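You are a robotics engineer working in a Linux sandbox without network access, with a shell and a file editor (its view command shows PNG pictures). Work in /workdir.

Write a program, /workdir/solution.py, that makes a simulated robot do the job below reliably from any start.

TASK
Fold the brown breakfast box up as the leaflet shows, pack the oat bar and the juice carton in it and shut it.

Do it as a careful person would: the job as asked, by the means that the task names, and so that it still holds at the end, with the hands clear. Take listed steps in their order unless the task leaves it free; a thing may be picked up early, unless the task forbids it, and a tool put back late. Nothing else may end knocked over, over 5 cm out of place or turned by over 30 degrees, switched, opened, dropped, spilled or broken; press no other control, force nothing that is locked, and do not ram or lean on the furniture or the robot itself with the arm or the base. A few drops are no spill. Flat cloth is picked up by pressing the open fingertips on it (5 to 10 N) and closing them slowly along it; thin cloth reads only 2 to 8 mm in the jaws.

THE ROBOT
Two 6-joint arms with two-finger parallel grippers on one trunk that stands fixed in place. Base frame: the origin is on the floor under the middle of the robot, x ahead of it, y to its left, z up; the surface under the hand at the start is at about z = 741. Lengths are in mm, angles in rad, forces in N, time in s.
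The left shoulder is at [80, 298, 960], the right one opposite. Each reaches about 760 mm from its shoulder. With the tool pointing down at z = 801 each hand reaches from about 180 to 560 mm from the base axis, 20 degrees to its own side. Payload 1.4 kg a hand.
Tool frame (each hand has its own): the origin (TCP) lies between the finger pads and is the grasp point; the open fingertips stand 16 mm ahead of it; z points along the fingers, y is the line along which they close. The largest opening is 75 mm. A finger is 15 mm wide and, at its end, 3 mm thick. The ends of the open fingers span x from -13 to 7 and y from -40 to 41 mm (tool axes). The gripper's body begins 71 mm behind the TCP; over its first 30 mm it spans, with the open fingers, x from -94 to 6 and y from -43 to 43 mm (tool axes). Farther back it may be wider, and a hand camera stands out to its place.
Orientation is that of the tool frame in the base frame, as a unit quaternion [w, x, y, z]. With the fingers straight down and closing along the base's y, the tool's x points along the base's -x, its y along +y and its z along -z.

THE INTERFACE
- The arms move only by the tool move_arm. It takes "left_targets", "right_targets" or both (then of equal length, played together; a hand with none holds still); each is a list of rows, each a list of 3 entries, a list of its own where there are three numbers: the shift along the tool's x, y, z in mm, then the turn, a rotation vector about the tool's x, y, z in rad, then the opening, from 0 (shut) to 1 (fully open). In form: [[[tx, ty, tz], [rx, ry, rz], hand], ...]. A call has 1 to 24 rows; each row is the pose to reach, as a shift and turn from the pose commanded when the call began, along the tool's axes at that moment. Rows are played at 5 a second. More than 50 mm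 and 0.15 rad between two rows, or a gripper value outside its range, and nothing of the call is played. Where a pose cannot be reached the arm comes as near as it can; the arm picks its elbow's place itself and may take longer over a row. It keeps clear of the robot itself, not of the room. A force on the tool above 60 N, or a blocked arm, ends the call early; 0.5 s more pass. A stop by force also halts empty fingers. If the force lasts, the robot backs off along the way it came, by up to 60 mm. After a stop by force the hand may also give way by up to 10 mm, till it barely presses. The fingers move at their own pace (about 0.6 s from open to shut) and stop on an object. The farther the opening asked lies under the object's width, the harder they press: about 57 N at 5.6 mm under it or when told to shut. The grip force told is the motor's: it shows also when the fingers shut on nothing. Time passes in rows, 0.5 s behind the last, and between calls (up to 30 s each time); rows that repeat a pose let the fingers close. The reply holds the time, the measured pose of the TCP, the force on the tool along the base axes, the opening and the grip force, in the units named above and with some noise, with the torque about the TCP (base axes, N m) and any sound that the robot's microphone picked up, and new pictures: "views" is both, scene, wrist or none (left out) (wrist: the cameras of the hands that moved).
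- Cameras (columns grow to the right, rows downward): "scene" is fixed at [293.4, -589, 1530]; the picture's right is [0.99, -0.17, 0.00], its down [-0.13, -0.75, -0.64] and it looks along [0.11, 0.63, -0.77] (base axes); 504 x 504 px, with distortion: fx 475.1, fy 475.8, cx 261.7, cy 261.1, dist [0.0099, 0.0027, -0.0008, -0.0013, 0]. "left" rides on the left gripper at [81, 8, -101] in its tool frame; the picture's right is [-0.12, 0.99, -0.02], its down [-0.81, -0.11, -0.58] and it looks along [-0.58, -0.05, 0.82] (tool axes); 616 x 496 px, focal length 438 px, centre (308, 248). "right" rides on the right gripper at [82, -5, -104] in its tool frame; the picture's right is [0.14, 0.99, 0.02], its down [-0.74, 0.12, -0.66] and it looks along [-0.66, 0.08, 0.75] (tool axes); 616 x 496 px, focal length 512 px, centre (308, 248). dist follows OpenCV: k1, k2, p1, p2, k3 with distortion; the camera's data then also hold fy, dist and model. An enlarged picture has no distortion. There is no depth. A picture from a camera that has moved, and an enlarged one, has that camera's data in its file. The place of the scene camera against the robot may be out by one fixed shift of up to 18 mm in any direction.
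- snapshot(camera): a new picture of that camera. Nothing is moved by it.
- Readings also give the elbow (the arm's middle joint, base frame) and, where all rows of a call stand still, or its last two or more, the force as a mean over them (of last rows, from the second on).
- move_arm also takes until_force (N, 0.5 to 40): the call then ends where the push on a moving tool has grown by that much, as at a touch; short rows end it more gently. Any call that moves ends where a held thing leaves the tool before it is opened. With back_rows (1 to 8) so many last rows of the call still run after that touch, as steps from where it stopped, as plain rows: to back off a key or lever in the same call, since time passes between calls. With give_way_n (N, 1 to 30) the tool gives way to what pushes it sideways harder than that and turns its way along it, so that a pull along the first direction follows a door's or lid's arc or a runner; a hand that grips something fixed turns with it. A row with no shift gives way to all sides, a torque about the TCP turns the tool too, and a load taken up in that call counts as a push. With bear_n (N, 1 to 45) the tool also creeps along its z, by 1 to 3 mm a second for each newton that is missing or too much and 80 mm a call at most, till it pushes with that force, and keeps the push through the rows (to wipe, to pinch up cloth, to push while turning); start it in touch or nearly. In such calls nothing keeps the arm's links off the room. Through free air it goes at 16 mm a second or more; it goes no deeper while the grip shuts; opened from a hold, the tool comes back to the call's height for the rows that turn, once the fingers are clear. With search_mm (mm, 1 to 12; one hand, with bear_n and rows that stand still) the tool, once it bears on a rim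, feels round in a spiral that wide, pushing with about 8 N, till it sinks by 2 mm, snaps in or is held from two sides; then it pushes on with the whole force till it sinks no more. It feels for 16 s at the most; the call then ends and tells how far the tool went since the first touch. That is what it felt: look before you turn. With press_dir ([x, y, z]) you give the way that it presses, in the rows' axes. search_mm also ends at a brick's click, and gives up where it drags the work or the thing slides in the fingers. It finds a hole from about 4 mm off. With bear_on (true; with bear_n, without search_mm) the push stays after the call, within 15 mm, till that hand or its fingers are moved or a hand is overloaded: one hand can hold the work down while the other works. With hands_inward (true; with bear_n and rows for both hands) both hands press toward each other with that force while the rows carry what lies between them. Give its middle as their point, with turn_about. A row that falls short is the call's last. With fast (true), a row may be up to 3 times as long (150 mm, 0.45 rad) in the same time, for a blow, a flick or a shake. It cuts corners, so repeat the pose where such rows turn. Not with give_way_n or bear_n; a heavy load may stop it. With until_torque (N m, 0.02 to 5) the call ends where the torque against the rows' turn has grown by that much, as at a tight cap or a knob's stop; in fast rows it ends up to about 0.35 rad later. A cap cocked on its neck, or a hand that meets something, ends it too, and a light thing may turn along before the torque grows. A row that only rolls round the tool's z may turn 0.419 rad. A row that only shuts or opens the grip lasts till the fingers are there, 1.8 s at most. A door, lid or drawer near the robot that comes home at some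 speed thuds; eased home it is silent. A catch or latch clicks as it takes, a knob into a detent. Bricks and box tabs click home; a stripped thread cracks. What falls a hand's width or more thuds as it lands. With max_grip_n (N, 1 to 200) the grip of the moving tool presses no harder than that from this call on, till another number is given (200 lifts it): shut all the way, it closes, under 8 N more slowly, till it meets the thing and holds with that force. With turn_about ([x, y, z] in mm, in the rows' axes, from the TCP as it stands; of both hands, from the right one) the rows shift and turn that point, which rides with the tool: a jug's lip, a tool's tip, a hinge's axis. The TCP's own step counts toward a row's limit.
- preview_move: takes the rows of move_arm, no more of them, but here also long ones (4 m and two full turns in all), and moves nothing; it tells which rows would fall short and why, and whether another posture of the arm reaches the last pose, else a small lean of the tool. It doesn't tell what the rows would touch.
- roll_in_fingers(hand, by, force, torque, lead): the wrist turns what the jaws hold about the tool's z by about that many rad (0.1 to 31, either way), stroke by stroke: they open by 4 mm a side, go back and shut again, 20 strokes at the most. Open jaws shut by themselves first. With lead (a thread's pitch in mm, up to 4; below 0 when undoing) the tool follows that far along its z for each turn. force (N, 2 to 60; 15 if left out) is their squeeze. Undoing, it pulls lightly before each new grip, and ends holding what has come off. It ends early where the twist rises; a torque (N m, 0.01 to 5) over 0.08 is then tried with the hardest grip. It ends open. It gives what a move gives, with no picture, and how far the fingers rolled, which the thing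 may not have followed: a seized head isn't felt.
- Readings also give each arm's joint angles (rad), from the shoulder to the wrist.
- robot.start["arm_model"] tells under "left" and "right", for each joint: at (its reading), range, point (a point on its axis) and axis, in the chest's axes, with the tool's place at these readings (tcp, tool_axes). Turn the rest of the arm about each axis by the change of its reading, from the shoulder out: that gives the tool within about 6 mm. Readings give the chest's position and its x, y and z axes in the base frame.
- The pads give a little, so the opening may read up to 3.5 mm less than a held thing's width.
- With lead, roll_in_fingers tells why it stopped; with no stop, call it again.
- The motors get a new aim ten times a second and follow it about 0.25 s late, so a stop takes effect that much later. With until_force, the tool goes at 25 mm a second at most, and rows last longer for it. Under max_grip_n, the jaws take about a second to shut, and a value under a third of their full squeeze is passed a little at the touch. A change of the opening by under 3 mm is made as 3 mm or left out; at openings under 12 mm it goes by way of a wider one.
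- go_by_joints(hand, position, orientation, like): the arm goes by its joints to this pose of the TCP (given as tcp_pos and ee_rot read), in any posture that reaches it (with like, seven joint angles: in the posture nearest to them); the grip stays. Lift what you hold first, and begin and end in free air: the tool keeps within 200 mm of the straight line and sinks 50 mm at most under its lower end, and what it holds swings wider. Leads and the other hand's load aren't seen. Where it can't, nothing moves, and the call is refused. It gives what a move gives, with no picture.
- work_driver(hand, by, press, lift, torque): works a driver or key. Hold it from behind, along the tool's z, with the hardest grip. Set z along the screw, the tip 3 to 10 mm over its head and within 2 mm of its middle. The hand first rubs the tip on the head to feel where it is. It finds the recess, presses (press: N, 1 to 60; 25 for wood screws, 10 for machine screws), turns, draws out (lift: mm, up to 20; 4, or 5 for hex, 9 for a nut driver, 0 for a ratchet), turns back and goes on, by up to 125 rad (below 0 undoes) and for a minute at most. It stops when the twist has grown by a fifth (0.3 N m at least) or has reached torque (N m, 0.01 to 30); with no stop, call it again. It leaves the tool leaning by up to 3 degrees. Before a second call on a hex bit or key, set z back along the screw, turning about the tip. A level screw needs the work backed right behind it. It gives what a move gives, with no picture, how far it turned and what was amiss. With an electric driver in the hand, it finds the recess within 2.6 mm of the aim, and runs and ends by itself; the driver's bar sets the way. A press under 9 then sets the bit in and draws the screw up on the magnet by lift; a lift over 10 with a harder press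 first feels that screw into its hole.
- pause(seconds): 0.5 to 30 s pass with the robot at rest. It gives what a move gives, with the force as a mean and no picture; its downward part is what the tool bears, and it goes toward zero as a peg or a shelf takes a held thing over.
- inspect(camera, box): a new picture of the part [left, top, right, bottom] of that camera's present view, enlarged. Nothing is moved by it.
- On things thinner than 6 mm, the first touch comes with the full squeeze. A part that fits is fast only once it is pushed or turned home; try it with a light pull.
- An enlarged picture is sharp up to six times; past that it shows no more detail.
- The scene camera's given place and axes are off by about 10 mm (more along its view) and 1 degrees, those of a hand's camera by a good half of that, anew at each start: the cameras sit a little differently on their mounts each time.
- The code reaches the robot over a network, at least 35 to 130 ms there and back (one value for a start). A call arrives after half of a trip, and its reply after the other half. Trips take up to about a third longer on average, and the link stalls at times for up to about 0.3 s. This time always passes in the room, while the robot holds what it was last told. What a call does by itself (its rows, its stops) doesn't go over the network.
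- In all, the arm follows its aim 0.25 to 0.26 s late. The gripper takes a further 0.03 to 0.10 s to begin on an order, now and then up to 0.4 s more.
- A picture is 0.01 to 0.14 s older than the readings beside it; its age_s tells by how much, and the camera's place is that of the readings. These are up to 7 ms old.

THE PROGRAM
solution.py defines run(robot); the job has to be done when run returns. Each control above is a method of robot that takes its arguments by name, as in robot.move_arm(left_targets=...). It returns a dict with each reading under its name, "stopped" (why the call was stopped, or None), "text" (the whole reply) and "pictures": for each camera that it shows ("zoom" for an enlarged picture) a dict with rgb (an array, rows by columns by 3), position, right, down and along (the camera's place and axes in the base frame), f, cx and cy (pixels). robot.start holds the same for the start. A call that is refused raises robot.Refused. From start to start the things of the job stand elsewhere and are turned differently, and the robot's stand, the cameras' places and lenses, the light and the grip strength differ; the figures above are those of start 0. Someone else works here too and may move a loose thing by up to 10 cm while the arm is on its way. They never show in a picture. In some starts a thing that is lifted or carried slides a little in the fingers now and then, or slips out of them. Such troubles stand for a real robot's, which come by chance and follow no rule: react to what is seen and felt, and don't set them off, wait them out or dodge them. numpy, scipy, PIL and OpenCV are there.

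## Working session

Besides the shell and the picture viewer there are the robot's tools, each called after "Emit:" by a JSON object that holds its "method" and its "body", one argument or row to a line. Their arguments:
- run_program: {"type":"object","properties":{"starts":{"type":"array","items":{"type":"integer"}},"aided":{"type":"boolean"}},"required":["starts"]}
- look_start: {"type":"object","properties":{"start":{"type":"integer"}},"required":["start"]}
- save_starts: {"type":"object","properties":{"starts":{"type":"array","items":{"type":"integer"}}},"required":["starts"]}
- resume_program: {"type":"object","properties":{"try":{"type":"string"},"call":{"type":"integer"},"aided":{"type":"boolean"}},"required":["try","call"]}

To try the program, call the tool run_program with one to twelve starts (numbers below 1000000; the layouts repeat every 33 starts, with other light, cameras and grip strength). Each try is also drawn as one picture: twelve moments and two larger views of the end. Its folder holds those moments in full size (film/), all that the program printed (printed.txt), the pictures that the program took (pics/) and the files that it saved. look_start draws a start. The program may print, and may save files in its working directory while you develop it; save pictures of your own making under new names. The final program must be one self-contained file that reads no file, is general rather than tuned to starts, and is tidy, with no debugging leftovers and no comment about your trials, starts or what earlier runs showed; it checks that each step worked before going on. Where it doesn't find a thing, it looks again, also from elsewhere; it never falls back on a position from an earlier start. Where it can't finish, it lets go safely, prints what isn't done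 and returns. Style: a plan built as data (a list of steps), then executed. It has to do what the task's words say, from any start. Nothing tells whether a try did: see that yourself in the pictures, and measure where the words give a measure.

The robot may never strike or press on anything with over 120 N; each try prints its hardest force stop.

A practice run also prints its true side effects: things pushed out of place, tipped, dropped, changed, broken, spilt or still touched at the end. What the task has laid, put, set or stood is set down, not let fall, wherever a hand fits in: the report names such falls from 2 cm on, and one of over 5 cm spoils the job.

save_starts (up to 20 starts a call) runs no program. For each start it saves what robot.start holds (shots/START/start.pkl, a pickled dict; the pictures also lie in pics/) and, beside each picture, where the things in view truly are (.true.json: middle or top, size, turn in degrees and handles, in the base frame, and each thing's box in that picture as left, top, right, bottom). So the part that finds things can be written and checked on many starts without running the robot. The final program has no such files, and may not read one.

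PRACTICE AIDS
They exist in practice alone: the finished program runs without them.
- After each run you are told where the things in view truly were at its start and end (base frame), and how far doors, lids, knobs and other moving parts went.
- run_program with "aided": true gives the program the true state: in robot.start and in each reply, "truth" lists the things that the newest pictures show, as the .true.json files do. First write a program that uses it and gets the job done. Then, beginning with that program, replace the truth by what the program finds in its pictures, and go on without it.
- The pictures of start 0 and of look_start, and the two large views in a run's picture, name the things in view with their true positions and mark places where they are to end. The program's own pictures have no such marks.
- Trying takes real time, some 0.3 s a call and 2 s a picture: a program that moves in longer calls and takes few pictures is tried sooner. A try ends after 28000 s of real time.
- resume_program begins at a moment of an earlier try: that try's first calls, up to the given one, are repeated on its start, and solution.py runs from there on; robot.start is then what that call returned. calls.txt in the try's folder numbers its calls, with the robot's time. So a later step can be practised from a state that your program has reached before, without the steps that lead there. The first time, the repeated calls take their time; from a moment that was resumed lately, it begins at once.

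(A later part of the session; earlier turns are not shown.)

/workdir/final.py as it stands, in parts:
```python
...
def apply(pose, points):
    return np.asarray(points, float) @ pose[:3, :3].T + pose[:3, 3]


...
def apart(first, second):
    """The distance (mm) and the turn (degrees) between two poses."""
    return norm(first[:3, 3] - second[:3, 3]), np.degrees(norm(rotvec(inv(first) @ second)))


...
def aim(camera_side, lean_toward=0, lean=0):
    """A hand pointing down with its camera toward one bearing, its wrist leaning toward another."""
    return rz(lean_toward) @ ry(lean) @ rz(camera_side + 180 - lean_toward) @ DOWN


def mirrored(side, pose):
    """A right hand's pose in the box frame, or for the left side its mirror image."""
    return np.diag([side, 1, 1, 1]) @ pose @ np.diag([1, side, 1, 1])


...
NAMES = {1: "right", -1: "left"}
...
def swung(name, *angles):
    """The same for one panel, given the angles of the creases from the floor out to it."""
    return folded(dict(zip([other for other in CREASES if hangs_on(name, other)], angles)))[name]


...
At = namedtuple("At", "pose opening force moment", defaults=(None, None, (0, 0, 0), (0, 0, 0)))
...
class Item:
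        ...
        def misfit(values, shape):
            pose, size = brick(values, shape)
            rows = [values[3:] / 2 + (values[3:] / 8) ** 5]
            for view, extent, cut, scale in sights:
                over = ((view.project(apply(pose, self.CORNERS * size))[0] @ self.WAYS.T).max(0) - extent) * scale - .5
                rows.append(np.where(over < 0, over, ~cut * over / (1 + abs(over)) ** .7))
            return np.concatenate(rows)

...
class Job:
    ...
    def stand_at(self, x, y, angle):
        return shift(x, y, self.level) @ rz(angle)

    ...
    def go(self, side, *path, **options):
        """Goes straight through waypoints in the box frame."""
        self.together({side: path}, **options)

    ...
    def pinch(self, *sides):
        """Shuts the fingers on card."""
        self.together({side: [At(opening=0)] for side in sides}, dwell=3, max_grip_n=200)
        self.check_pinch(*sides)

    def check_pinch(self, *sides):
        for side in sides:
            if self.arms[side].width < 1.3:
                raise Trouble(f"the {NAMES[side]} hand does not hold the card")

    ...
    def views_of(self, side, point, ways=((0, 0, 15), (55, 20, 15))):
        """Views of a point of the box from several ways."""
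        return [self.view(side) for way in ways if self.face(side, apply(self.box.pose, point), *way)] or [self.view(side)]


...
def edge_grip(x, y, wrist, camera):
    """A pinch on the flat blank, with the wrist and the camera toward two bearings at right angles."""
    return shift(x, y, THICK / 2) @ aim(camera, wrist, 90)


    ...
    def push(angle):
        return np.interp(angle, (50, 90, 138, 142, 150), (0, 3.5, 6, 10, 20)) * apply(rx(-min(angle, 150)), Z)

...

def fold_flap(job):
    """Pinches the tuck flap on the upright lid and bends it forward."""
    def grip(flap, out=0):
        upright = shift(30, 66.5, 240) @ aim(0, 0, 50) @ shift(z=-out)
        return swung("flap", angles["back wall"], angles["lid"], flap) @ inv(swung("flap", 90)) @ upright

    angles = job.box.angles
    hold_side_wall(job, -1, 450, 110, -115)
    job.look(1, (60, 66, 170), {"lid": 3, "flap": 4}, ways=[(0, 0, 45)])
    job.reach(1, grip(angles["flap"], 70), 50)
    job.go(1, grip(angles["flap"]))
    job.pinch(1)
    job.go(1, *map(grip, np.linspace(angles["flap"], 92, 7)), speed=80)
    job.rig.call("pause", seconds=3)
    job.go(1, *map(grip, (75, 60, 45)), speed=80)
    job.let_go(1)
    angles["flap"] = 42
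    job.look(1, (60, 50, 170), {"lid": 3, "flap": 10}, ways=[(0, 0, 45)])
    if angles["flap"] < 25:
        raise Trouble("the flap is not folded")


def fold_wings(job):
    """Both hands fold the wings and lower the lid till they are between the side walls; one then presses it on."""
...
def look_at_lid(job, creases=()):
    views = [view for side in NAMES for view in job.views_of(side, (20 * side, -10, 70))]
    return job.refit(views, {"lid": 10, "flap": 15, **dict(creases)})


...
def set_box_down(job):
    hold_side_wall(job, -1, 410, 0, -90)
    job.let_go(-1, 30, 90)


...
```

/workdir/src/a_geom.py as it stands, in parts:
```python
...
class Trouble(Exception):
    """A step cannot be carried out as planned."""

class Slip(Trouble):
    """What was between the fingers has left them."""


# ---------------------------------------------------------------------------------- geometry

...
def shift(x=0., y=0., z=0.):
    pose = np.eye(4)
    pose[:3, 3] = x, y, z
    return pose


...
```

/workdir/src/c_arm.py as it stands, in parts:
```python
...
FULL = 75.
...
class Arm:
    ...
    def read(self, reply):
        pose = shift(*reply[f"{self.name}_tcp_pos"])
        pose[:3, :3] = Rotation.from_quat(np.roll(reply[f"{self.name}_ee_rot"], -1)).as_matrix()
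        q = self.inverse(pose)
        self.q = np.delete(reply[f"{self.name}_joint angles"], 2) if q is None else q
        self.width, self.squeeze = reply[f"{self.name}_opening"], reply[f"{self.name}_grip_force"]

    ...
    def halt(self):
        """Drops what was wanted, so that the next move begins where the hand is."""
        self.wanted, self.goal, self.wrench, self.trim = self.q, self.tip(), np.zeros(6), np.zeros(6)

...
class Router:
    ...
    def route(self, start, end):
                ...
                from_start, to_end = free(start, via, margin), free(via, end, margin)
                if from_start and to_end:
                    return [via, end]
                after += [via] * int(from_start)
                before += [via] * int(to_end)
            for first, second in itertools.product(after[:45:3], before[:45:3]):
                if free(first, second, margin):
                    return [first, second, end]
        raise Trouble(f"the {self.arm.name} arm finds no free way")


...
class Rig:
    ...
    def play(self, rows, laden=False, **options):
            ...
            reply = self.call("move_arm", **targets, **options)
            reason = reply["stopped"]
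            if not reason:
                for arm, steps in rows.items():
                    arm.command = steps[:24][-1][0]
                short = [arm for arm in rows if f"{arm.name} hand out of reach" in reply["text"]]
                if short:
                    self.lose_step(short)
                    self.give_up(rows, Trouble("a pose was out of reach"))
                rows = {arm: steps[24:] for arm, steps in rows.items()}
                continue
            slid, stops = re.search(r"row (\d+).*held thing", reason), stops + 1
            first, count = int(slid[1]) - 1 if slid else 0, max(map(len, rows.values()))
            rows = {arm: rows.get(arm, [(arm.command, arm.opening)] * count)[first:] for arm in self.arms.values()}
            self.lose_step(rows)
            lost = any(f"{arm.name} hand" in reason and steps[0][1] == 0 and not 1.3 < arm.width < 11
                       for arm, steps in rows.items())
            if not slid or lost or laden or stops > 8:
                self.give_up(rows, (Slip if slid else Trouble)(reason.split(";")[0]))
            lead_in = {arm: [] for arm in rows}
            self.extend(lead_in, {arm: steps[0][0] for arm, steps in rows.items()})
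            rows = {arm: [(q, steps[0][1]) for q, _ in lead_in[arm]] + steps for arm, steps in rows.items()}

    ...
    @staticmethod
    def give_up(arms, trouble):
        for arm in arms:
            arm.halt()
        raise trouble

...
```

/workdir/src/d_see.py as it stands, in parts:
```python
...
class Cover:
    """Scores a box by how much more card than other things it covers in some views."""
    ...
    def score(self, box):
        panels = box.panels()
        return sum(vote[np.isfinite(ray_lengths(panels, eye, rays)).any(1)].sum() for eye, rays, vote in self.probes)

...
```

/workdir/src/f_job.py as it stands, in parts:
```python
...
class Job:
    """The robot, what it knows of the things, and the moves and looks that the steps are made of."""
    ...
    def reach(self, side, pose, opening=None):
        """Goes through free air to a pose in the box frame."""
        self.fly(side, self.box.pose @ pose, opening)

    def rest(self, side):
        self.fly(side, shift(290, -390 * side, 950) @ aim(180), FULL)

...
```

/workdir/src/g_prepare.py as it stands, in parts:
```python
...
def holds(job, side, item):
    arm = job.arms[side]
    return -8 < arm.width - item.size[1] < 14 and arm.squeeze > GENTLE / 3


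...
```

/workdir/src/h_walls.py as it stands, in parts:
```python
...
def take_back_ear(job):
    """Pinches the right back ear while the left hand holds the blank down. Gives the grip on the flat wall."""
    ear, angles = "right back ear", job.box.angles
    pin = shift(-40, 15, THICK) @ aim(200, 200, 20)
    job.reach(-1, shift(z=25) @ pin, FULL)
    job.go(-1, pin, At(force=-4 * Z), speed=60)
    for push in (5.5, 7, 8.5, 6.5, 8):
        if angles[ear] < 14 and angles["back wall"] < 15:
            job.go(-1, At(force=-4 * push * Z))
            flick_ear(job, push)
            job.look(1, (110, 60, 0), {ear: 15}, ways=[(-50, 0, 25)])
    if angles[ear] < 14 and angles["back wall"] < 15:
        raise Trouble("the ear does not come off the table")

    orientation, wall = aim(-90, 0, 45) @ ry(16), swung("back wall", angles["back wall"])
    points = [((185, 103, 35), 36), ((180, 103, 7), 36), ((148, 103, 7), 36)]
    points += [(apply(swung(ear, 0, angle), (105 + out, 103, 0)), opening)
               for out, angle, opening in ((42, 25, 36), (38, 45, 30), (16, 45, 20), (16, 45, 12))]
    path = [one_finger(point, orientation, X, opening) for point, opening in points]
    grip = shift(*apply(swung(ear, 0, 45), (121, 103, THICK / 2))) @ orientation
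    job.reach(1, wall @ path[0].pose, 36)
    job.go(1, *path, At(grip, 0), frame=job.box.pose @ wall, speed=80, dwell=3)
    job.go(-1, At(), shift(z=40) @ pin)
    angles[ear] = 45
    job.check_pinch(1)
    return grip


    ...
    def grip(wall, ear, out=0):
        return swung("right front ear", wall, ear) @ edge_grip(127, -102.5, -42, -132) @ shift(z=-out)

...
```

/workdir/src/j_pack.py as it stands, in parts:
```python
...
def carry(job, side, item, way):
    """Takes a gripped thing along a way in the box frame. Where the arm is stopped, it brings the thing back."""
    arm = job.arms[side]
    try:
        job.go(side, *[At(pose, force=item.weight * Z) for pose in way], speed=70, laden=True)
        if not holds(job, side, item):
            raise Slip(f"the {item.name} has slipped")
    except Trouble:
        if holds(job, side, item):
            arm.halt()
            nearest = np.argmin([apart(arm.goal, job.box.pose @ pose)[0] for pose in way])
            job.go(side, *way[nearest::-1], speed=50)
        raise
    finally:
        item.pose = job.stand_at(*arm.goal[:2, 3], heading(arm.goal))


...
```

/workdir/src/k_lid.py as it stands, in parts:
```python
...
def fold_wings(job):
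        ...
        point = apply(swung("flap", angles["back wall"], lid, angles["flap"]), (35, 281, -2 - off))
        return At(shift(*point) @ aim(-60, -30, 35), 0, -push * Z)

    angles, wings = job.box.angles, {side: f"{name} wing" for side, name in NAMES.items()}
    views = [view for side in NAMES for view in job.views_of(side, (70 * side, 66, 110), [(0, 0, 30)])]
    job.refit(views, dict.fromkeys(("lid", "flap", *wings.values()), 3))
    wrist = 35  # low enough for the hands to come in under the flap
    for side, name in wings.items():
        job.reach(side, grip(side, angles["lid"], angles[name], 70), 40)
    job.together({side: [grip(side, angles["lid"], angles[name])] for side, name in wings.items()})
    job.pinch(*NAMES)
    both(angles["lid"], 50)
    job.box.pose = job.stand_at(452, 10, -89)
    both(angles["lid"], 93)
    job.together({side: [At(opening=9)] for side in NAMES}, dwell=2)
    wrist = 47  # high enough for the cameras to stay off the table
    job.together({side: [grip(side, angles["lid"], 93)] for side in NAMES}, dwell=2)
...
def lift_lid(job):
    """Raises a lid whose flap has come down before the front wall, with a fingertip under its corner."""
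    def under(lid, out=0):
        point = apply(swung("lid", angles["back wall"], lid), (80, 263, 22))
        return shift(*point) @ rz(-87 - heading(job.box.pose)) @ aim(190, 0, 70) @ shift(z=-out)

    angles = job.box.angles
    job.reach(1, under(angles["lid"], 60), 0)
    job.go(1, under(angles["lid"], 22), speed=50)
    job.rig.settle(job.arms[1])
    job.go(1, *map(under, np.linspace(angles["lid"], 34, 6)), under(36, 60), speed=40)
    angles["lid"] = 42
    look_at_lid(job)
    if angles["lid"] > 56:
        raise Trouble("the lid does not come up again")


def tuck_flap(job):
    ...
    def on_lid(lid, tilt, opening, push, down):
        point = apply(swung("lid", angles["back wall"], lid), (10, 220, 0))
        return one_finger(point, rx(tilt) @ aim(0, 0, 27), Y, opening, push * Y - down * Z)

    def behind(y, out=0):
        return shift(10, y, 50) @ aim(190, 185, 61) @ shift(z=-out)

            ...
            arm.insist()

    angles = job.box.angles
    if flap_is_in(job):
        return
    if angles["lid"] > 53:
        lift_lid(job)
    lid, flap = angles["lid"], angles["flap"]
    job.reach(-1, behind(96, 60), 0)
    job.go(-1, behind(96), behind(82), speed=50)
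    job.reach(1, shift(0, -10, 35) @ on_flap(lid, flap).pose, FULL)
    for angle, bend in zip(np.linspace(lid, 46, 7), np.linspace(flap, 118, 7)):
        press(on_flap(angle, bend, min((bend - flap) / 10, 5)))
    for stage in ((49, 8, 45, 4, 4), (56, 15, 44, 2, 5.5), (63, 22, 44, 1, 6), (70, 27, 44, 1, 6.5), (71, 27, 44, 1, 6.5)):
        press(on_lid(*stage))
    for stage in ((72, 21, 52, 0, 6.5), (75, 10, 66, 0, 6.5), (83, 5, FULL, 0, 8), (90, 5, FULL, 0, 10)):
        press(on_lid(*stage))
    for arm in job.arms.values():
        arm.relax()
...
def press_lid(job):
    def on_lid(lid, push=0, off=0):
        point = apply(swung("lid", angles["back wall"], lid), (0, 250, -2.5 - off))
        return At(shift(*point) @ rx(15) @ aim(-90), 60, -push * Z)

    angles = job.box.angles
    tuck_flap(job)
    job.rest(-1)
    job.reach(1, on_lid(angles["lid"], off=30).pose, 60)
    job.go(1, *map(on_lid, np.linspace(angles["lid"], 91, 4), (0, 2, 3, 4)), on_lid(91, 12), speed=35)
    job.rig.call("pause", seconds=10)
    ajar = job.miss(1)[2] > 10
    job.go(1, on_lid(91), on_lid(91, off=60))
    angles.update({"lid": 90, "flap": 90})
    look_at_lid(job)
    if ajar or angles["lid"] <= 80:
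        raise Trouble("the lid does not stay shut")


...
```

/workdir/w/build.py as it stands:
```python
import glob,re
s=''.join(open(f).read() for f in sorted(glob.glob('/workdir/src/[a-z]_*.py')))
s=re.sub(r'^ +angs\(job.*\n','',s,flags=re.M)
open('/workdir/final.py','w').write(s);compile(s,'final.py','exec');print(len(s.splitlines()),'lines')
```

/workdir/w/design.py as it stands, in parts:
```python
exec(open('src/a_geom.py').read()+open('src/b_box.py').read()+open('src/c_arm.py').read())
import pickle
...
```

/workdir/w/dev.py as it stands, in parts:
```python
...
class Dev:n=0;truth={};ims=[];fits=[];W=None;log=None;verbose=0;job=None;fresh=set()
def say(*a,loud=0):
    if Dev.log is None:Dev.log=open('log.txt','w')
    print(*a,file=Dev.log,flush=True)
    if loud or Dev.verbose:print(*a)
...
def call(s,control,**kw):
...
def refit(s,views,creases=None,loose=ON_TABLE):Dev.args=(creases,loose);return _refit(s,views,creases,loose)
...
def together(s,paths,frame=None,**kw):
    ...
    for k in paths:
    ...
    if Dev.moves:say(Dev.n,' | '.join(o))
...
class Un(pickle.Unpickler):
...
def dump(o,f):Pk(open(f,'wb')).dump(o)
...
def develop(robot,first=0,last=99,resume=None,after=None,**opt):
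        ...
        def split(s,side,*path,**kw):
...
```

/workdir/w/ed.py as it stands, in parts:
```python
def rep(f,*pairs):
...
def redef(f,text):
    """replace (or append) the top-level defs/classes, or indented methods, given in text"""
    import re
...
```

```bash
cd /workdir && sed -n '/^class View/,/^def find_flat/p;/^class Cover/,$p' src/d_see.py; sed -n '/def seen_at/,/^    def seen_in/p' src/e_items.py
```

```text
class View:
    """One picture of a hand's camera, with the pixels marked that the robot itself hides."""

    def __init__(self, camera, picture, other):
        arm = camera.arm
        q = arm.inverse(camera_pose(picture) @ inv(camera.on_tool))
        self.camera, self.q = camera, arm.q if q is None else q
        self.command, self.motion, self.wrench = arm.command, arm.motion, arm.wrench
        self.pose = camera.pose(self)
        self.focal, self.centre = picture["f"], np.array([picture["cx"], picture["cy"]]) - .5
        self.raw = cv2.GaussianBlur(picture["rgb"].astype("f"), (0, 0), .7) + 1
        hidden = np.zeros(self.raw.shape[:2], "uint8")
        tool = self.pose @ inv(camera.on_tool @ arm.mount)
        hulls = [list(itertools.product((-94, 12), (-60, 60), (-68, -85)))]
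        for jaw, pair in itertools.product((1, -1), zip(FINGER_SECTIONS, FINGER_SECTIONS[1:])):
            hulls.append([(x, jaw * (arm.width / 2 + y), z) for z, back, thick in pair
                          for x in (back, 7) for y in (-1, thick)])
        for hull in hulls:
            pixels = self.project(apply(tool, hull))[0].clip(-5000, 5000)
            cv2.fillConvexPoly(hidden, cv2.convexHull(pixels.astype("int32")), 1)
        for pixel, depth, radius in zip(*self.project(other.balls(other.q, other.width)), BALLS[:, 4]):
            if depth > radius and abs(pixel).max() < 2000:
                cv2.circle(hidden, pixel.astype(int), int(1.15 * radius * self.focal / depth), 1, -1)
        self.hidden = cv2.dilate(hidden, np.ones((13, 13))) > 0

    def moved(self, change):
        view = copy.copy(self)
        view.pose = self.pose @ change
        return view

    def project(self, points):
        local = (points - self.pose[:3, 3]) @ self.pose[:3, :3]
        return local[..., :2] / np.maximum(local[..., 2:], 1) * self.focal + self.centre, local[..., 2]

    def rays(self, pixels):
        return np.c_[(pixels - self.centre) / self.focal, np.ones(len(pixels))] @ self.pose[:3, :3].T

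    def on_level(self, pixels, height):
        rays = self.rays(pixels)
        return self.pose[:3, 3] + rays * ((height - self.pose[2, 3]) / np.minimum(rays[:, 2:], -.01))

    def card(self):
        """For each pixel 1 where it shows card, 0 where it doesn't, and NaN where it is hidden."""
        red, green, blue = cv2.split(self.raw / self.camera.white)
        warmth = np.log(red / blue)
        card = (warmth / CARD_WARMTH - .5) * 1.6 + .5
        burnt = (self.raw[..., 0] > 251) * np.minimum((253 - self.raw[..., 2]) / 16, warmth / .07)
        card = np.maximum(card, burnt).clip(0, 1) * (red > .95 * green).astype("f")
        card[self.hidden | (self.raw.max(-1) < 14)] = np.nan
        return card

    def darkness(self):
        """How much darker each pixel is than the ground around it, as on slots and cut edges."""
        grey = cv2.GaussianBlur(self.raw[..., 1], (0, 0), .8)
        dark = 1 - grey / cv2.morphologyEx(grey, cv2.MORPH_CLOSE, np.ones((17, 17)))
        dark[self.hidden] = np.nan
        return dark


def blank_map():
    """The shape of the flat blank, at two cells a millimetre."""
    cells = np.zeros((1400, 1400), "uint8")
    for panel in PANELS.values():
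        cv2.fillPoly(cells, [np.round((panel.outline + 350) * 32).astype("int32")], 1, shift=4)
    return cells > 0


def on_blank(points):
    cells = np.round((points + 350) * 2).astype(int)
    return BLANK[cells[:, 1], cells[:, 0]]


def rim_samples(step=3.5):
    """Points along all panels' edges: the panel's number, the point, and the outward direction."""
    rows = []
    for number, panel in enumerate(PANELS.values()):
        for start, end in zip(panel.outline, np.roll(panel.outline, -1, 0)):
            count, (x, y) = int(norm(end - start) / step), unit(end - start)
            rows += [(number, *(start + (end - start) * (k + .5) / count), 0, y, -x, 0) for k in range(count)]
    rows = np.array(rows)
    return rows[:, 0].astype(int), rows[:, 1:4], rows[:, 4:]


BLANK = blank_map()
RIM_PANEL, RIM_POINT, RIM_OUTWARD = rim_samples()
FLUTED = (abs(RIM_OUTWARD[:, 1]) > .8) & ~on_blank(RIM_POINT + 1.2 * RIM_OUTWARD)  # cut edges with dark flutes
SLOT_POINT = np.array([(x, y * s, THICK - .5) for x in (-101.5, 101.5) for s in (-1, 1) for y in range(25, 47, 3)])
MOVES_WITH = np.array([[hangs_on(name, other) for other in CREASES] for name in PANELS])


def ray_lengths(panels, origin, rays):
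    """How far each ray runs till it meets each of the panels; infinite where it misses."""
    lengths = np.full((len(rays), len(panels)), np.inf)
    for column, (name, pose) in enumerate(panels.items()):
        start, way = (origin - pose[:3, 3]) @ pose[:3, :3], rays @ pose[:3, :3] + 1e-12
        outline = PANELS[name].outline
        low, high = (np.r_[outline.min(0), 0] - start) / way, (np.r_[outline.max(0), THICK] - start) / way
        near, far = np.minimum(low, high).T, np.maximum(low, high).T
        enter, leave = np.maximum(np.maximum(*near[:2]), near[2]), np.minimum(np.minimum(*far[:2]), far[2])
        through = np.flatnonzero((enter < leave) & (enter > 0))
        hit = through[on_blank(start + way[through] * (enter + leave)[through, None] / 2)]
        lengths[hit, column] = enter[hit]
    return lengths


def find_flat(views, guess, reach, turns):
class Cover:
    """Scores a box by how much more card than other things it covers in some views."""

    def __init__(self, views, level):
        pixels = np.mgrid[4:616:10, 4:496:10].reshape(2, -1).T
        self.probes = []
        for view in views:
            vote = view.card()[pixels[:, 1], pixels[:, 0]] - .5
            on_table = (abs(view.on_level(pixels, level)[:, :2] - (440, 0)) < (220, 460)).all(1)
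            vote = np.where(on_table | (vote < 0), vote, vote / 3)
            self.probes.append((view.pose[:3, 3], view.rays(pixels[np.isfinite(vote)]), vote[np.isfinite(vote)]))

    def score(self, box):
        panels = box.panels()
        return sum(vote[np.isfinite(ray_lengths(panels, eye, rays)).any(1)].sum() for eye, rays, vote in self.probes)

    def search(self, box):
        """Slides and turns the box on the table, coarse to fine, till it scores best."""
        def moved(change):
            return Box(box.pose @ shift(*25 * change[:2]) @ rz(6 * change[2]), box.angles)

        best = np.zeros(3)
        for (scale, count), axis in itertools.product(((1, 3), (1, 2), (.5, 2), (.5, 1), (.25, 1)), np.eye(3)):
            best = max((best + step * scale * axis for step in range(-count, count + 1)),
                       key=lambda change: self.score(moved(change)) - .2 * change @ change)
        return moved(best)
    def seen_at(self, pose, view, slack):
        """Whether a view shows this thing's colour at a pose, and next to none just beside it."""
        def count(margin):
            corners = view.project(apply(pose, self.CORNERS * (self.size + (2 * margin, 2 * margin, 2))))[0]
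            hull = cv2.convexHull(corners.clip(-5000, 5000).astype("int32"))
            area = cv2.fillConvexPoly(np.zeros_like(mask), hull, 1) & ~view.hidden
            return (mask & area).sum(), area.sum()

        mask = self.mask(view)
        (within, area), (near, _), (around, _) = count(0), count(slack), count(slack + 20)
        return within > .08 * area + 50 and near > .96 * around

    def seen_in(self, box, view):
```

```bash
cd /workdir && cat > /tmp/e.py <<'E'
exec(open('/workdir/w/ed.py').read())
rep('a_geom.py','''class Slip(Trouble):
    """What was between the fingers has left them."""


''','')
rep('c_arm.py','self.give_up(rows, (Slip if slid else Trouble)(reason.split(";")[0]))','self.give_up(rows, reason.split(";")[0])',
'self.give_up(rows, Trouble("a pose was out of reach"))','self.give_up(rows, "a pose was out of reach")',
'''def give_up(arms, trouble):
        for arm in arms:
            arm.halt()
        raise trouble''','''def give_up(arms, reason):
        for arm in arms:
            arm.halt()
        raise Trouble(reason)''')
rep('j_pack.py','raise Slip(','raise Trouble(')
rep('f_job.py','''    def rest(self, side):''','''    def approach(self, side, pose, opening):
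        """The same for a box that no hand holds. Makes sure that it has not been moved meanwhile."""
        self.reach(side, pose, opening)
        if Cover([self.view(side)], self.level).misfit(self.box) > 1e9:
            raise Trouble("the box is no longer where it was")

    def rest(self, side):''')
rep('d_see.py','''    def search(self, box):''','''    def misfit(self, box):
        """How much better the box would score elsewhere."""
        return self.score(self.search(box)) - self.score(box)

    def search(self, box):''')
rep('h_walls.py','job.reach(-1, shift(z=25) @ pin, FULL)','job.approach(-1, shift(z=25) @ pin, FULL)')
rep('k_lid.py','job.reach(side, grip(side, angles["lid"], angles[name], 70), 40)','job.approach(side, grip(side, angles["lid"], angles[name], 70), 40)',
'job.reach(1, under(','job.approach(1, under(','job.reach(-1, behind(96, 60), 0)','job.approach(-1, behind(96, 60), 0)',
'job.reach(1, shift(0, -10, 35) @ on_flap','job.approach(1, shift(0, -10, 35) @ on_flap','job.reach(1, on_lid(angles["lid"], off=30)','job.approach(1, on_lid(angles["lid"], off=30)')
E
python /tmp/e.py; cat >> w/dev.py <<'E'
_approach=Job.approach
def approach(s,side,pose,opening):
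    v=Job.view;got=[]
    def view(j,k):got.append(v(j,k));return got[-1]
    Job.view=view
    try:_approach(s,side,pose,opening)
    finally:
        Job.view=v
        if got:
            V=copy.deepcopy(got[0]);V.raw=(V.raw-.5).clip(0,255).astype('uint8');who=traceback.extract_stack()[-2].name
            dump((who,side,V,s.box,s.level),f'near{Dev.n:03}.pkl');say('   near',Dev.n,who,side,round(Cover(got,s.level).misfit(s.box)))
Job.approach=approach
E
sed -n '/^def fold_wings/,/^def look_at_lid/p' src/k_lid.py | head -5; cat w/dry.py | head -40
```

```text
def fold_wings(job):
    """Both hands fold the wings and lower the lid till they are between the side walls; one then presses it on."""
    def grip(side, lid, wing, out=0):
        fold = swung(wings[side], angles["back wall"], lid, wing)
        return fold @ mirrored(side, edge_grip(146, 214, wrist, wrist - 90)) @ shift(z=-out)
# mock robot: the world is whatever the program believes
exec(open('/workdir/solution.py').read())
os.makedirs('/tmp/dry',exist_ok=True);os.chdir('/tmp/dry')
STIFFNESS[:]=1e9;FRICTION[:]=1e-9;LOAD_FRICTION[:]=0
FING=np.array([(x,t/2,14-s,t/2) for s in(1.5,4,7,10,14,18,23,28,34,41,49,58,68,78) for t in[np.interp(s,[0,15,35,65],[3,5.5,12,23])] for w in[np.interp(s,[0,15,35,80],[11,15,27,90])] for x in np.linspace(6-t/2,6-w+t/2,4)])
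def polydist(P,Q):
    E=np.roll(Q,-1,0)-Q;D=P[:,None]-Q;t=((D*E).sum(-1)/(E*E).sum(-1)).clip(0,1);d=norm(D-t[...,None]*E,axis=-1).min(1)
    c=((D[...,1]<0)!=(D[...,1]<E[:,1]))&(D[...,0]<E[:,0]*D[...,1]/np.where(E[:,1]==0,1,E[:,1]));return np.where(c.sum(1)%2,0,d)
LAB=[f'f{14-z:.0f}' for z in FING[:,2]]*2+['cam' if s[0]==6 and s[1]>20 else f'L{s[0]:.0f}' for s in BALLS[:-12]]
def fine(job,a,q,op,box=None,skip=0):
    T=a.base@a.tool(a.true_joints(q));S=np.vstack([FING*[1,s,1,1]+[0,s*op/2,0,0] for s in(1,-1)]);W=a.balls(q,op)
    P=np.vstack([apply(T,S[:,:3]),W[:-12]]);r=np.r_[S[:,3]-999*(14-S[:,2]<skip),BALLS[:-12,4]];d=P[:,2]-r-job.level;out={'table':(d.min(),LAB[d.argmin()])}
    for k,F in (box or job.box).panels().items():
        Q=apply(inv(F),P);d=np.hypot(polydist(Q[:,:2],PANELS[k].outline),Q[:,2]-1.5)-1.5-r;out[short(k)]=(d.min(),LAB[d.argmin()])
    for k,b in [('trunk',TRUNK),('stand',job.blocks()[1])]+[(n[:3],i.block()) for n,i in job.items.items() if i.pose is not None]:
        d=norm(np.maximum(abs(apply(inv(b.pose),P))-b.half,0),axis=1)-r;d[len(S):len(S)+6]=99;out[k]=(d.min(),LAB[d.argmin()])
    return out
_play=Rig.play
def play(s,rows,**kw):
    job=Dev.job
    if job.box is not None:
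        for a in rows:
            o=s.arms[-a.side];R=[(a.command,rows[a][0][1])]+rows[a];G=[]
            for i,(p,q) in enumerate(zip(R,R[1:])):
                for t in(.5,1):
                    g=fine(job,a,p[0]+(q[0]-p[0])*t,q[1]);d=norm(a.balls(*q)[:,None]-o.balls(*(rows[o][i] if o in rows else (o.command,o.opening))),axis=-1)-BALLS[:,4]-BALLS[:,4:5];g['arm']=(d.min(),'');G.append(g)
            out=[]
            for k in G[0]:
                i=np.argmin([g[k][0] for g in G]);d,n=G[i][k]
                if d<(18 if k in('arm','trunk','stand') else 7):out.append(f'{k}:{d:.0f}{n}@{(i+1)/len(G):.1f}')
            m=min(min((q-LOWEST).min(),(HIGHEST-q).min()) for q,_ in rows[a])
            if m<.15:out.append(f'joint:{m:.2f}')
            if out and Dev.gaps:say('  gap',Dev.n+1,a.name[0],[f'{f.name}:{f.lineno}' for f in traceback.extract_stack() if '/src/' in f.filename and f.filename[13]>'f'][-1:],*out)
    _play(s,rows,**kw)
    for a in rows:
        a.q=a.command.copy();a.width=a.opening or 2.2
        for i in job.items.values():
            if not a.opening and i.pose is not None and apart(a.goal,i.pose)[0]<30:Mock.held[a.side]=i.size[1]
        if a.opening:Mock.held.pop(a.side,0)
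        a.width=Mock.held.get(a.side,a.width)
```

```bash
cd /workdir && cat > /tmp/e.py <<'E'
exec(open('/workdir/w/ed.py').read())
redef('k_lid.py','''def fold_wings(job):
    """Both hands fold the wings and lower the lid till they are between the side walls; one then presses it on."""
    def grip(side, lid, wing, out=0, wrist=HIGH_WRIST):
        fold = swung(WINGS[side], angles["back wall"], lid, wing)
        return fold @ mirrored(side, edge_grip(146, 214, wrist, wrist - 90)) @ shift(z=-out)

    def both(lid, wing, push=(0, 0), wrist=HIGH_WRIST):
        """Takes the lid and both wings from where they are to these angles."""
        stages = {side: np.linspace((angles["lid"], angles[name], push[0]), (lid, wing, push[1]), 5)
                  for side, name in WINGS.items()}
        job.together({side: [At(grip(side, *stage[:2], 0, wrist), force=-stage[2] * Z) for stage in stages[side]]
                      for side in NAMES}, speed=70)
        angles.update({"lid": lid, **dict.fromkeys(WINGS.values(), wing)})

    def leaving(side):
        return [At(), At(opening=14), At(), At(), grip(side, 38, 88, 35), shift(45 * side, 0, 20) @ grip(side, 33, 75, 35)]

    def on_flap(lid, push=0, off=0):
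        point = apply(swung("flap", angles["back wall"], lid, angles["flap"]), (35, 281, -2 - off))
        return At(shift(*point) @ aim(-60, -30, 35), 0, -push * Z)

    angles, (distance, angle) = job.box.angles, apart(job.box.pose, job.stand_at(430, 5, -90))
    if angles["lid"] < 15 and (distance > 45 or angle > 8):
        set_box_down(job)
    views = [view for side in NAMES for view in job.views_of(side, (70 * side, 66, 110), [(0, 0, 30)])]
    job.refit(views, dict.fromkeys(("lid", "flap", *WINGS.values()), 3))
    for side, name in WINGS.items():
        job.approach(side, grip(side, angles["lid"], angles[name], 70, LOW_WRIST), 40)
    job.together({side: [grip(side, angles["lid"], angles[name], 0, LOW_WRIST)] for side, name in WINGS.items()})
    job.pinch(*NAMES)
    both(angles["lid"], 50, wrist=LOW_WRIST)
    job.box.pose = job.stand_at(452, 10, -89)
    both(angles["lid"], 93, wrist=LOW_WRIST)
    job.together({side: [At(opening=9)] for side in NAMES}, dwell=2)
    job.together({side: [grip(side, angles["lid"], 93)] for side in NAMES}, dwell=2)
    job.pinch(*NAMES)
    both(34, 93, (2, 4.5))
    both(40, 91, (4.5, 5))
    job.check_pinch(*NAMES)
    angles.update({"lid": 38, **dict.fromkeys(WINGS.values(), 88)})
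    job.together({1: leaving(1), -1: [At(force=-6 * Z)]}, speed=80)
    job.reach(1, on_flap(38, off=35).pose, 0)
    job.go(1, on_flap(38), speed=50)
    job.together({-1: leaving(-1), 1: [on_flap(42, 4)]}, speed=80)
    job.go(1, *[on_flap(lid, 3) for lid in (47, 51, 55)], speed=40)
    job.rig.call("pause", seconds=8)
    job.go(1, on_flap(52, 1), on_flap(45), on_flap(40, off=30), speed=40)
    angles["lid"] = 42
    look_at_lid(job, dict.fromkeys(WINGS.values(), 10))
    if angles["lid"] < 27 or min(angles[name] for name in WINGS.values()) < 45:
        raise Trouble("the wings are not between the side walls")
    angles.update(dict.fromkeys(WINGS.values(), 88))
''')
rep('k_lid.py','''def fold_flap(job):''','''WINGS = {side: f"{name} wing" for side, name in NAMES.items()}
LOW_WRIST = 35   # a hand on a wing comes in under the flap with its wrist this low,
HIGH_WRIST = 47  # and lowers the lid with it this high, which keeps its camera off the table


def fold_flap(job):''')
E
python /tmp/e.py; cat > solution.py <<'E'
exec(open('/workdir/w/dev.py').read())
def run(robot):develop(robot)
E
python w/build.py && python -m pyflakes final.py 2>&1 | head; rm -rf runs/0[0-9][0-9]_*/pics runs/0[0-9][0-9]_*/film; du -sh runs
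```

```text
2178 lines
python3.13: No module named pyflakes
8.5G	runs
```

Emit:
{"method": "run_program", "body": {
  "starts": [68,69,70,71,74,75,76,77,81,82,84,85],
  "aided": true
}}

```text
start 68: the program ran to its end; ended at 1268 s after 532 calls; force stops 0; side effects: none; picture: runs/140_start68/film.png
truly, at the start (base frame, mm): brown breakfast box middle [425.0, 88.0, 751.0], turned -68.0 degrees; oat bar middle [495.0, 384.0, 758.0], turned -23.0 degrees; brown breakfast box inside top [429.0, 89.0, 752.0], turned -68.0 degrees; juice carton middle [586.0, -228.0, 763.0], turned -35.0 degrees; brown breakfast box left inner wall middle [345.0, 290.0, 751.0], turned to 0.0 degrees (shut 90.0, open 0.0); brown breakfast box left wall top middle [359.0, 256.0, 751.0], turned to 0.0 degrees (shut 90.0, open 0.0); brown breakfast box right front ear middle [382.0, -75.0, 751.0], turned to -0.0 degrees (shut 90.0, open 0.0); brown breakfast box left outer wall middle [373.0, 221.0, 751.0], turned to 0.0 degrees (shut 90.0, open 0.0); brown breakfast box left back ear middle [468.0, 250.0, 751.0], turned to 0.0 degrees (shut 90.0, open 0.0); brown breakfast box right inner wall middle [505.0, -115.0, 751.0], turned to 0.0 degrees (shut 90.0, open 0.0); brown breakfast box left front ear middle [283.0, 176.0, 751.0], turned to -0.0 degrees (shut 90.0, open 0.0); brown breakfast box right wall top middle [492.0, -81.0, 751.0], turned to 0.0 degrees (shut 90.0, open 0.0)
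truly, at the end (base frame, mm): brown breakfast box left wall top middle [444.0, 113.0, 820.0], turned to 88.1 degrees (shut 90.0, open 0.0); brown breakfast box right wall top middle [454.0, -97.0, 820.0], turned to 84.2 degrees (shut 90.0, open 0.0); brown breakfast box left front ear middle [407.0, 111.0, 784.0], turned to 89.6 degrees (shut 90.0, open 0.0); brown breakfast box left lid wing middle [445.0, 105.0, 791.0], turned to 89.1 degrees (shut 90.0, open 0.0); brown breakfast box left inner wall middle [444.0, 109.0, 786.0], turned to 91.3 degrees (shut 90.0, open 0.0); brown breakfast box left outer wall middle [444.0, 116.0, 785.0], turned to 89.6 degrees (shut 90.0, open 0.0); brown breakfast box right lid wing middle [453.0, -89.0, 791.0], turned to 89.1 degrees (shut 90.0, open 0.0); brown breakfast box lid middle [449.0, 8.0, 817.0], turned to 90.9 degrees (shut 90.0, open 0.0); brown breakfast box right front ear middle [417.0, -99.0, 784.0], turned to 89.6 degrees (shut 90.0, open 0.0); brown breakfast box right inner wall middle [453.0, -93.0, 786.0], turned to 95.1 degrees (shut 90.0, open 0.0); brown breakfast box right outer wall middle [454.0, -100.0, 785.0], turned to 89.6 degrees (shut 90.0, open 0.0); brown breakfast box front wall middle [382.0, 5.0, 785.0], turned to 89.2 degrees (shut 90.0, open 0.0); brown breakfast box tuck flap middle [385.0, 5.0, 784.0], turned to 88.7 degrees (shut 90.0, open 0.0); brown breakfast box back wall middle [515.0, 11.0, 785.0], turned to 91.1 degrees (shut 90.0, open 0.0)
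truly, parts that move: brown breakfast box left inner wall turns from 90 (shut) to 0 (open) degrees: 0 at the start, 0 to 107.1 on the way, 91.3 at the end; brown breakfast box left wall top turns from 90 (shut) to 0 (open) degrees: 0 at the start, 0 to 99.6 on the way, 88.1 at the end; brown breakfast box right front ear turns from 90 (shut) to 0 (open) degrees: -0 at the start, -76.7 to 142.2 on the way, 89.6 at the end; brown breakfast box left outer wall turns from 90 (shut) to 0 (open) degrees: 0 at the start, -1.2 to 90.3 on the way, 89.6 at the end; brown breakfast box left back ear turns from 90 (shut) to 0 (open) degrees: 0 at the start, -1 to 148.5 on the way, 89.6 at the end; brown breakfast box right inner wall turns from 90 (shut) to 0 (open) degrees: 0 at the start, 0 to 110.3 on the way, 95.1 at the end; brown breakfast box left front ear turns from 90 (shut) to 0 (open) degrees: -0 at the start, -76.7 to 146.2 on the way, 89.6 at the end; brown breakfast box right wall top turns from 90 (shut) to 0 (open) degrees: 0 at the start, 0 to 89.6 on the way, 84.2 at the end
done 2144s

start 69: the program ran to its end; ended at 1289 s after 543 calls; force stops 0; side effects: none; picture: runs/140_start69/film.png
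truly, at the start (base frame, mm): brown breakfast box middle [419.0, 154.0, 743.0], turned -139.0 degrees; oat bar middle [500.0, 467.0, 750.0], turned 9.0 degrees; brown breakfast box inside top [421.0, 151.0, 744.0], turned -139.0 degrees; juice carton middle [577.0, -194.0, 758.0], turned -145.0 degrees; brown breakfast box left front ear middle [455.0, 318.0, 743.0], turned to -0.0 degrees (shut 90.0, open 0.0); brown breakfast box right lid wing middle [458.0, -79.0, 743.0], turned to 0.0 degrees (shut 90.0, open 0.0); brown breakfast box front wall middle [353.0, 230.0, 743.0], turned to 0.0 degrees (shut 90.0, open 0.0); brown breakfast box right back ear middle [382.0, -10.0, 743.0], turned to 0.0 degrees (shut 90.0, open 0.0)
truly, at the end (base frame, mm): brown breakfast box right wall top middle [448.0, -97.0, 812.0], turned to 86.7 degrees (shut 90.0, open 0.0); brown breakfast box left wall top middle [439.0, 113.0, 812.0], turned to 84.7 degrees (shut 90.0, open 0.0); brown breakfast box right lid wing middle [447.0, -89.0, 784.0], turned to 89.1 degrees (shut 90.0, open 0.0); brown breakfast box right front ear middle [411.0, -99.0, 777.0], turned to 89.6 degrees (shut 90.0, open 0.0); brown breakfast box right inner wall middle [447.0, -93.0, 778.0], turned to 92.7 degrees (shut 90.0, open 0.0); brown breakfast box right outer wall middle [448.0, -101.0, 778.0], turned to 89.6 degrees (shut 90.0, open 0.0); brown breakfast box lid middle [444.0, 8.0, 810.0], turned to 90.9 degrees (shut 90.0, open 0.0); brown breakfast box left lid wing middle [440.0, 105.0, 784.0], turned to 89.1 degrees (shut 90.0, open 0.0); brown breakfast box left inner wall middle [440.0, 109.0, 779.0], turned to 94.7 degrees (shut 90.0, open 0.0); brown breakfast box left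 outer wall middle [439.0, 116.0, 778.0], turned to 89.6 degrees (shut 90.0, open 0.0); brown breakfast box front wall middle [377.0, 5.0, 777.0], turned to 89.2 degrees (shut 90.0, open 0.0); brown breakfast box tuck flap middle [380.0, 5.0, 776.0], turned to 88.7 degrees (shut 90.0, open 0.0); brown breakfast box back wall middle [509.0, 10.0, 778.0], turned to 91.1 degrees (shut 90.0, open 0.0)
truly, parts that move: brown breakfast box left front ear turns from 90 (shut) to 0 (open) degrees: -0 at the start, -76.9 to 144.3 on the way, 89.6 at the end; brown breakfast box right lid wing turns from 90 (shut) to 0 (open) degrees: 0 at the start, 0 to 93.5 on the way, 89.1 at the end; brown breakfast box front wall turns from 90 (shut) to 0 (open) degrees: 0 at the start, -1.1 to 162.1 on the way, 89.2 at the end; brown breakfast box right back ear turns from 90 (shut) to 0 (open) degrees: 0 at the start, 0 to 146.5 on the way, 89.6 at the end; brown breakfast box right front ear turns from 90 (shut) to 0 (open) degrees: -0 at the start, -76.9 to 141.6 on the way, 89.6 at the end; brown breakfast box left outer wall turns from 90 (shut) to 0 (open) degrees: 0 at the start, -1.1 to 90.4 on the way, 89.6 at the end; brown breakfast box left wall top turns from 90 (shut) to 0 (open) degrees: 0 at the start, 0 to 99.6 on the way, 84.7 at the end; brown breakfast box left inner wall turns from 90 (shut) to 0 (open) degrees: 0 at the start, 0 to 109.8 on the way, 94.7 at the end
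done 2159s

start 70: the program ran to its end; ended at 1229 s after 524 calls; force stops 0; side effects: none; picture: runs/140_start70/film.png
truly, at the start (base frame, mm): brown breakfast box middle [322.0, -91.0, 738.0], turned -95.0 degrees; oat bar middle [503.0, 266.0, 745.0], turned 84.0 degrees; brown breakfast box inside top [326.0, -91.0, 739.0], turned -95.0 degrees; juice carton middle [341.0, -416.0, 752.0], turned -1.0 degrees; brown breakfast box right wall top middle [308.0, -271.0, 738.0], turned to 0.0 degrees (shut 90.0, open 0.0); brown breakfast box right inner wall middle [305.0, -309.0, 738.0], turned to 0.0 degrees (shut 90.0, open 0.0); brown breakfast box right outer wall middle [311.0, -234.0, 738.0], turned to 0.0 degrees (shut 90.0, open 0.0); brown breakfast box right back ear middle [411.0, -234.0, 738.0], turned to 0.0 degrees (shut 90.0, open 0.0); brown breakfast box right front ear middle [212.0, -218.0, 738.0], turned to -0.0 degrees (shut 90.0, open 0.0); brown breakfast box right lid wing middle [513.0, -230.0, 738.0], turned to 0.0 degrees (shut 90.0, open 0.0); brown breakfast box back wall middle [423.0, -99.0, 738.0], turned to -0.0 degrees (shut 90.0, open 0.0); brown breakfast box front wall middle [221.0, -83.0, 738.0], turned to 0.0 degrees (shut 90.0, open 0.0); brown breakfast box lid middle [522.0, -107.0, 738.0], turned to -0.0 degrees (shut 90.0, open 0.0); brown breakfast box left inner wall middle [339.0, 126.0, 738.0], turned to 0.0 degrees (shut 90.0, open 0.0); brown breakfast box left wall top middle [336.0, 89.0, 738.0], turned to 0.0 degrees (shut 90.0, open 0.0); brown breakfast box left outer wall middle [333.0, 51.0, 738.0], turned to 0.0 degrees (shut 90.0, open 0.0)
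truly, at the end (base frame, mm): brown breakfast box left wall top middle [434.0, 110.0, 807.0], turned to 87.1 degrees (shut 90.0, open 0.0); brown breakfast box right wall top middle [441.0, -100.0, 807.0], turned to 88.1 degrees (shut 90.0, open 0.0); brown breakfast box left front ear middle [398.0, 109.0, 772.0], turned to 89.6 degrees (shut 90.0, open 0.0); brown breakfast box left lid wing middle [435.0, 102.0, 779.0], turned to 89.1 degrees (shut 90.0, open 0.0); brown breakfast box right lid wing middle [441.0, -93.0, 779.0], turned to 89.1 degrees (shut 90.0, open 0.0); brown breakfast box left inner wall middle [435.0, 106.0, 773.0], turned to 92.3 degrees (shut 90.0, open 0.0); brown breakfast box right front ear middle [404.0, -102.0, 772.0], turned to 89.6 degrees (shut 90.0, open 0.0); brown breakfast box left outer wall middle [434.0, 113.0, 773.0], turned to 89.6 degrees (shut 90.0, open 0.0); brown breakfast box lid middle [438.0, 5.0, 805.0], turned to 90.9 degrees (shut 90.0, open 0.0); brown breakfast box right inner wall middle [441.0, -97.0, 773.0], turned to 91.3 degrees (shut 90.0, open 0.0); brown breakfast box right outer wall middle [441.0, -104.0, 773.0], turned to 89.6 degrees (shut 90.0, open 0.0); brown breakfast box front wall middle [371.0, 3.0, 772.0], turned to 89.2 degrees (shut 90.0, open 0.0); brown breakfast box tuck flap middle [374.0, 3.0, 771.0], turned to 88.7 degrees (shut 90.0, open 0.0); brown breakfast box back wall middle [504.0, 7.0, 773.0], turned to 91.1 degrees (shut 90.0, open 0.0); leaflet middle [784.0, 5.0, 869.0], turned -90.0 degrees
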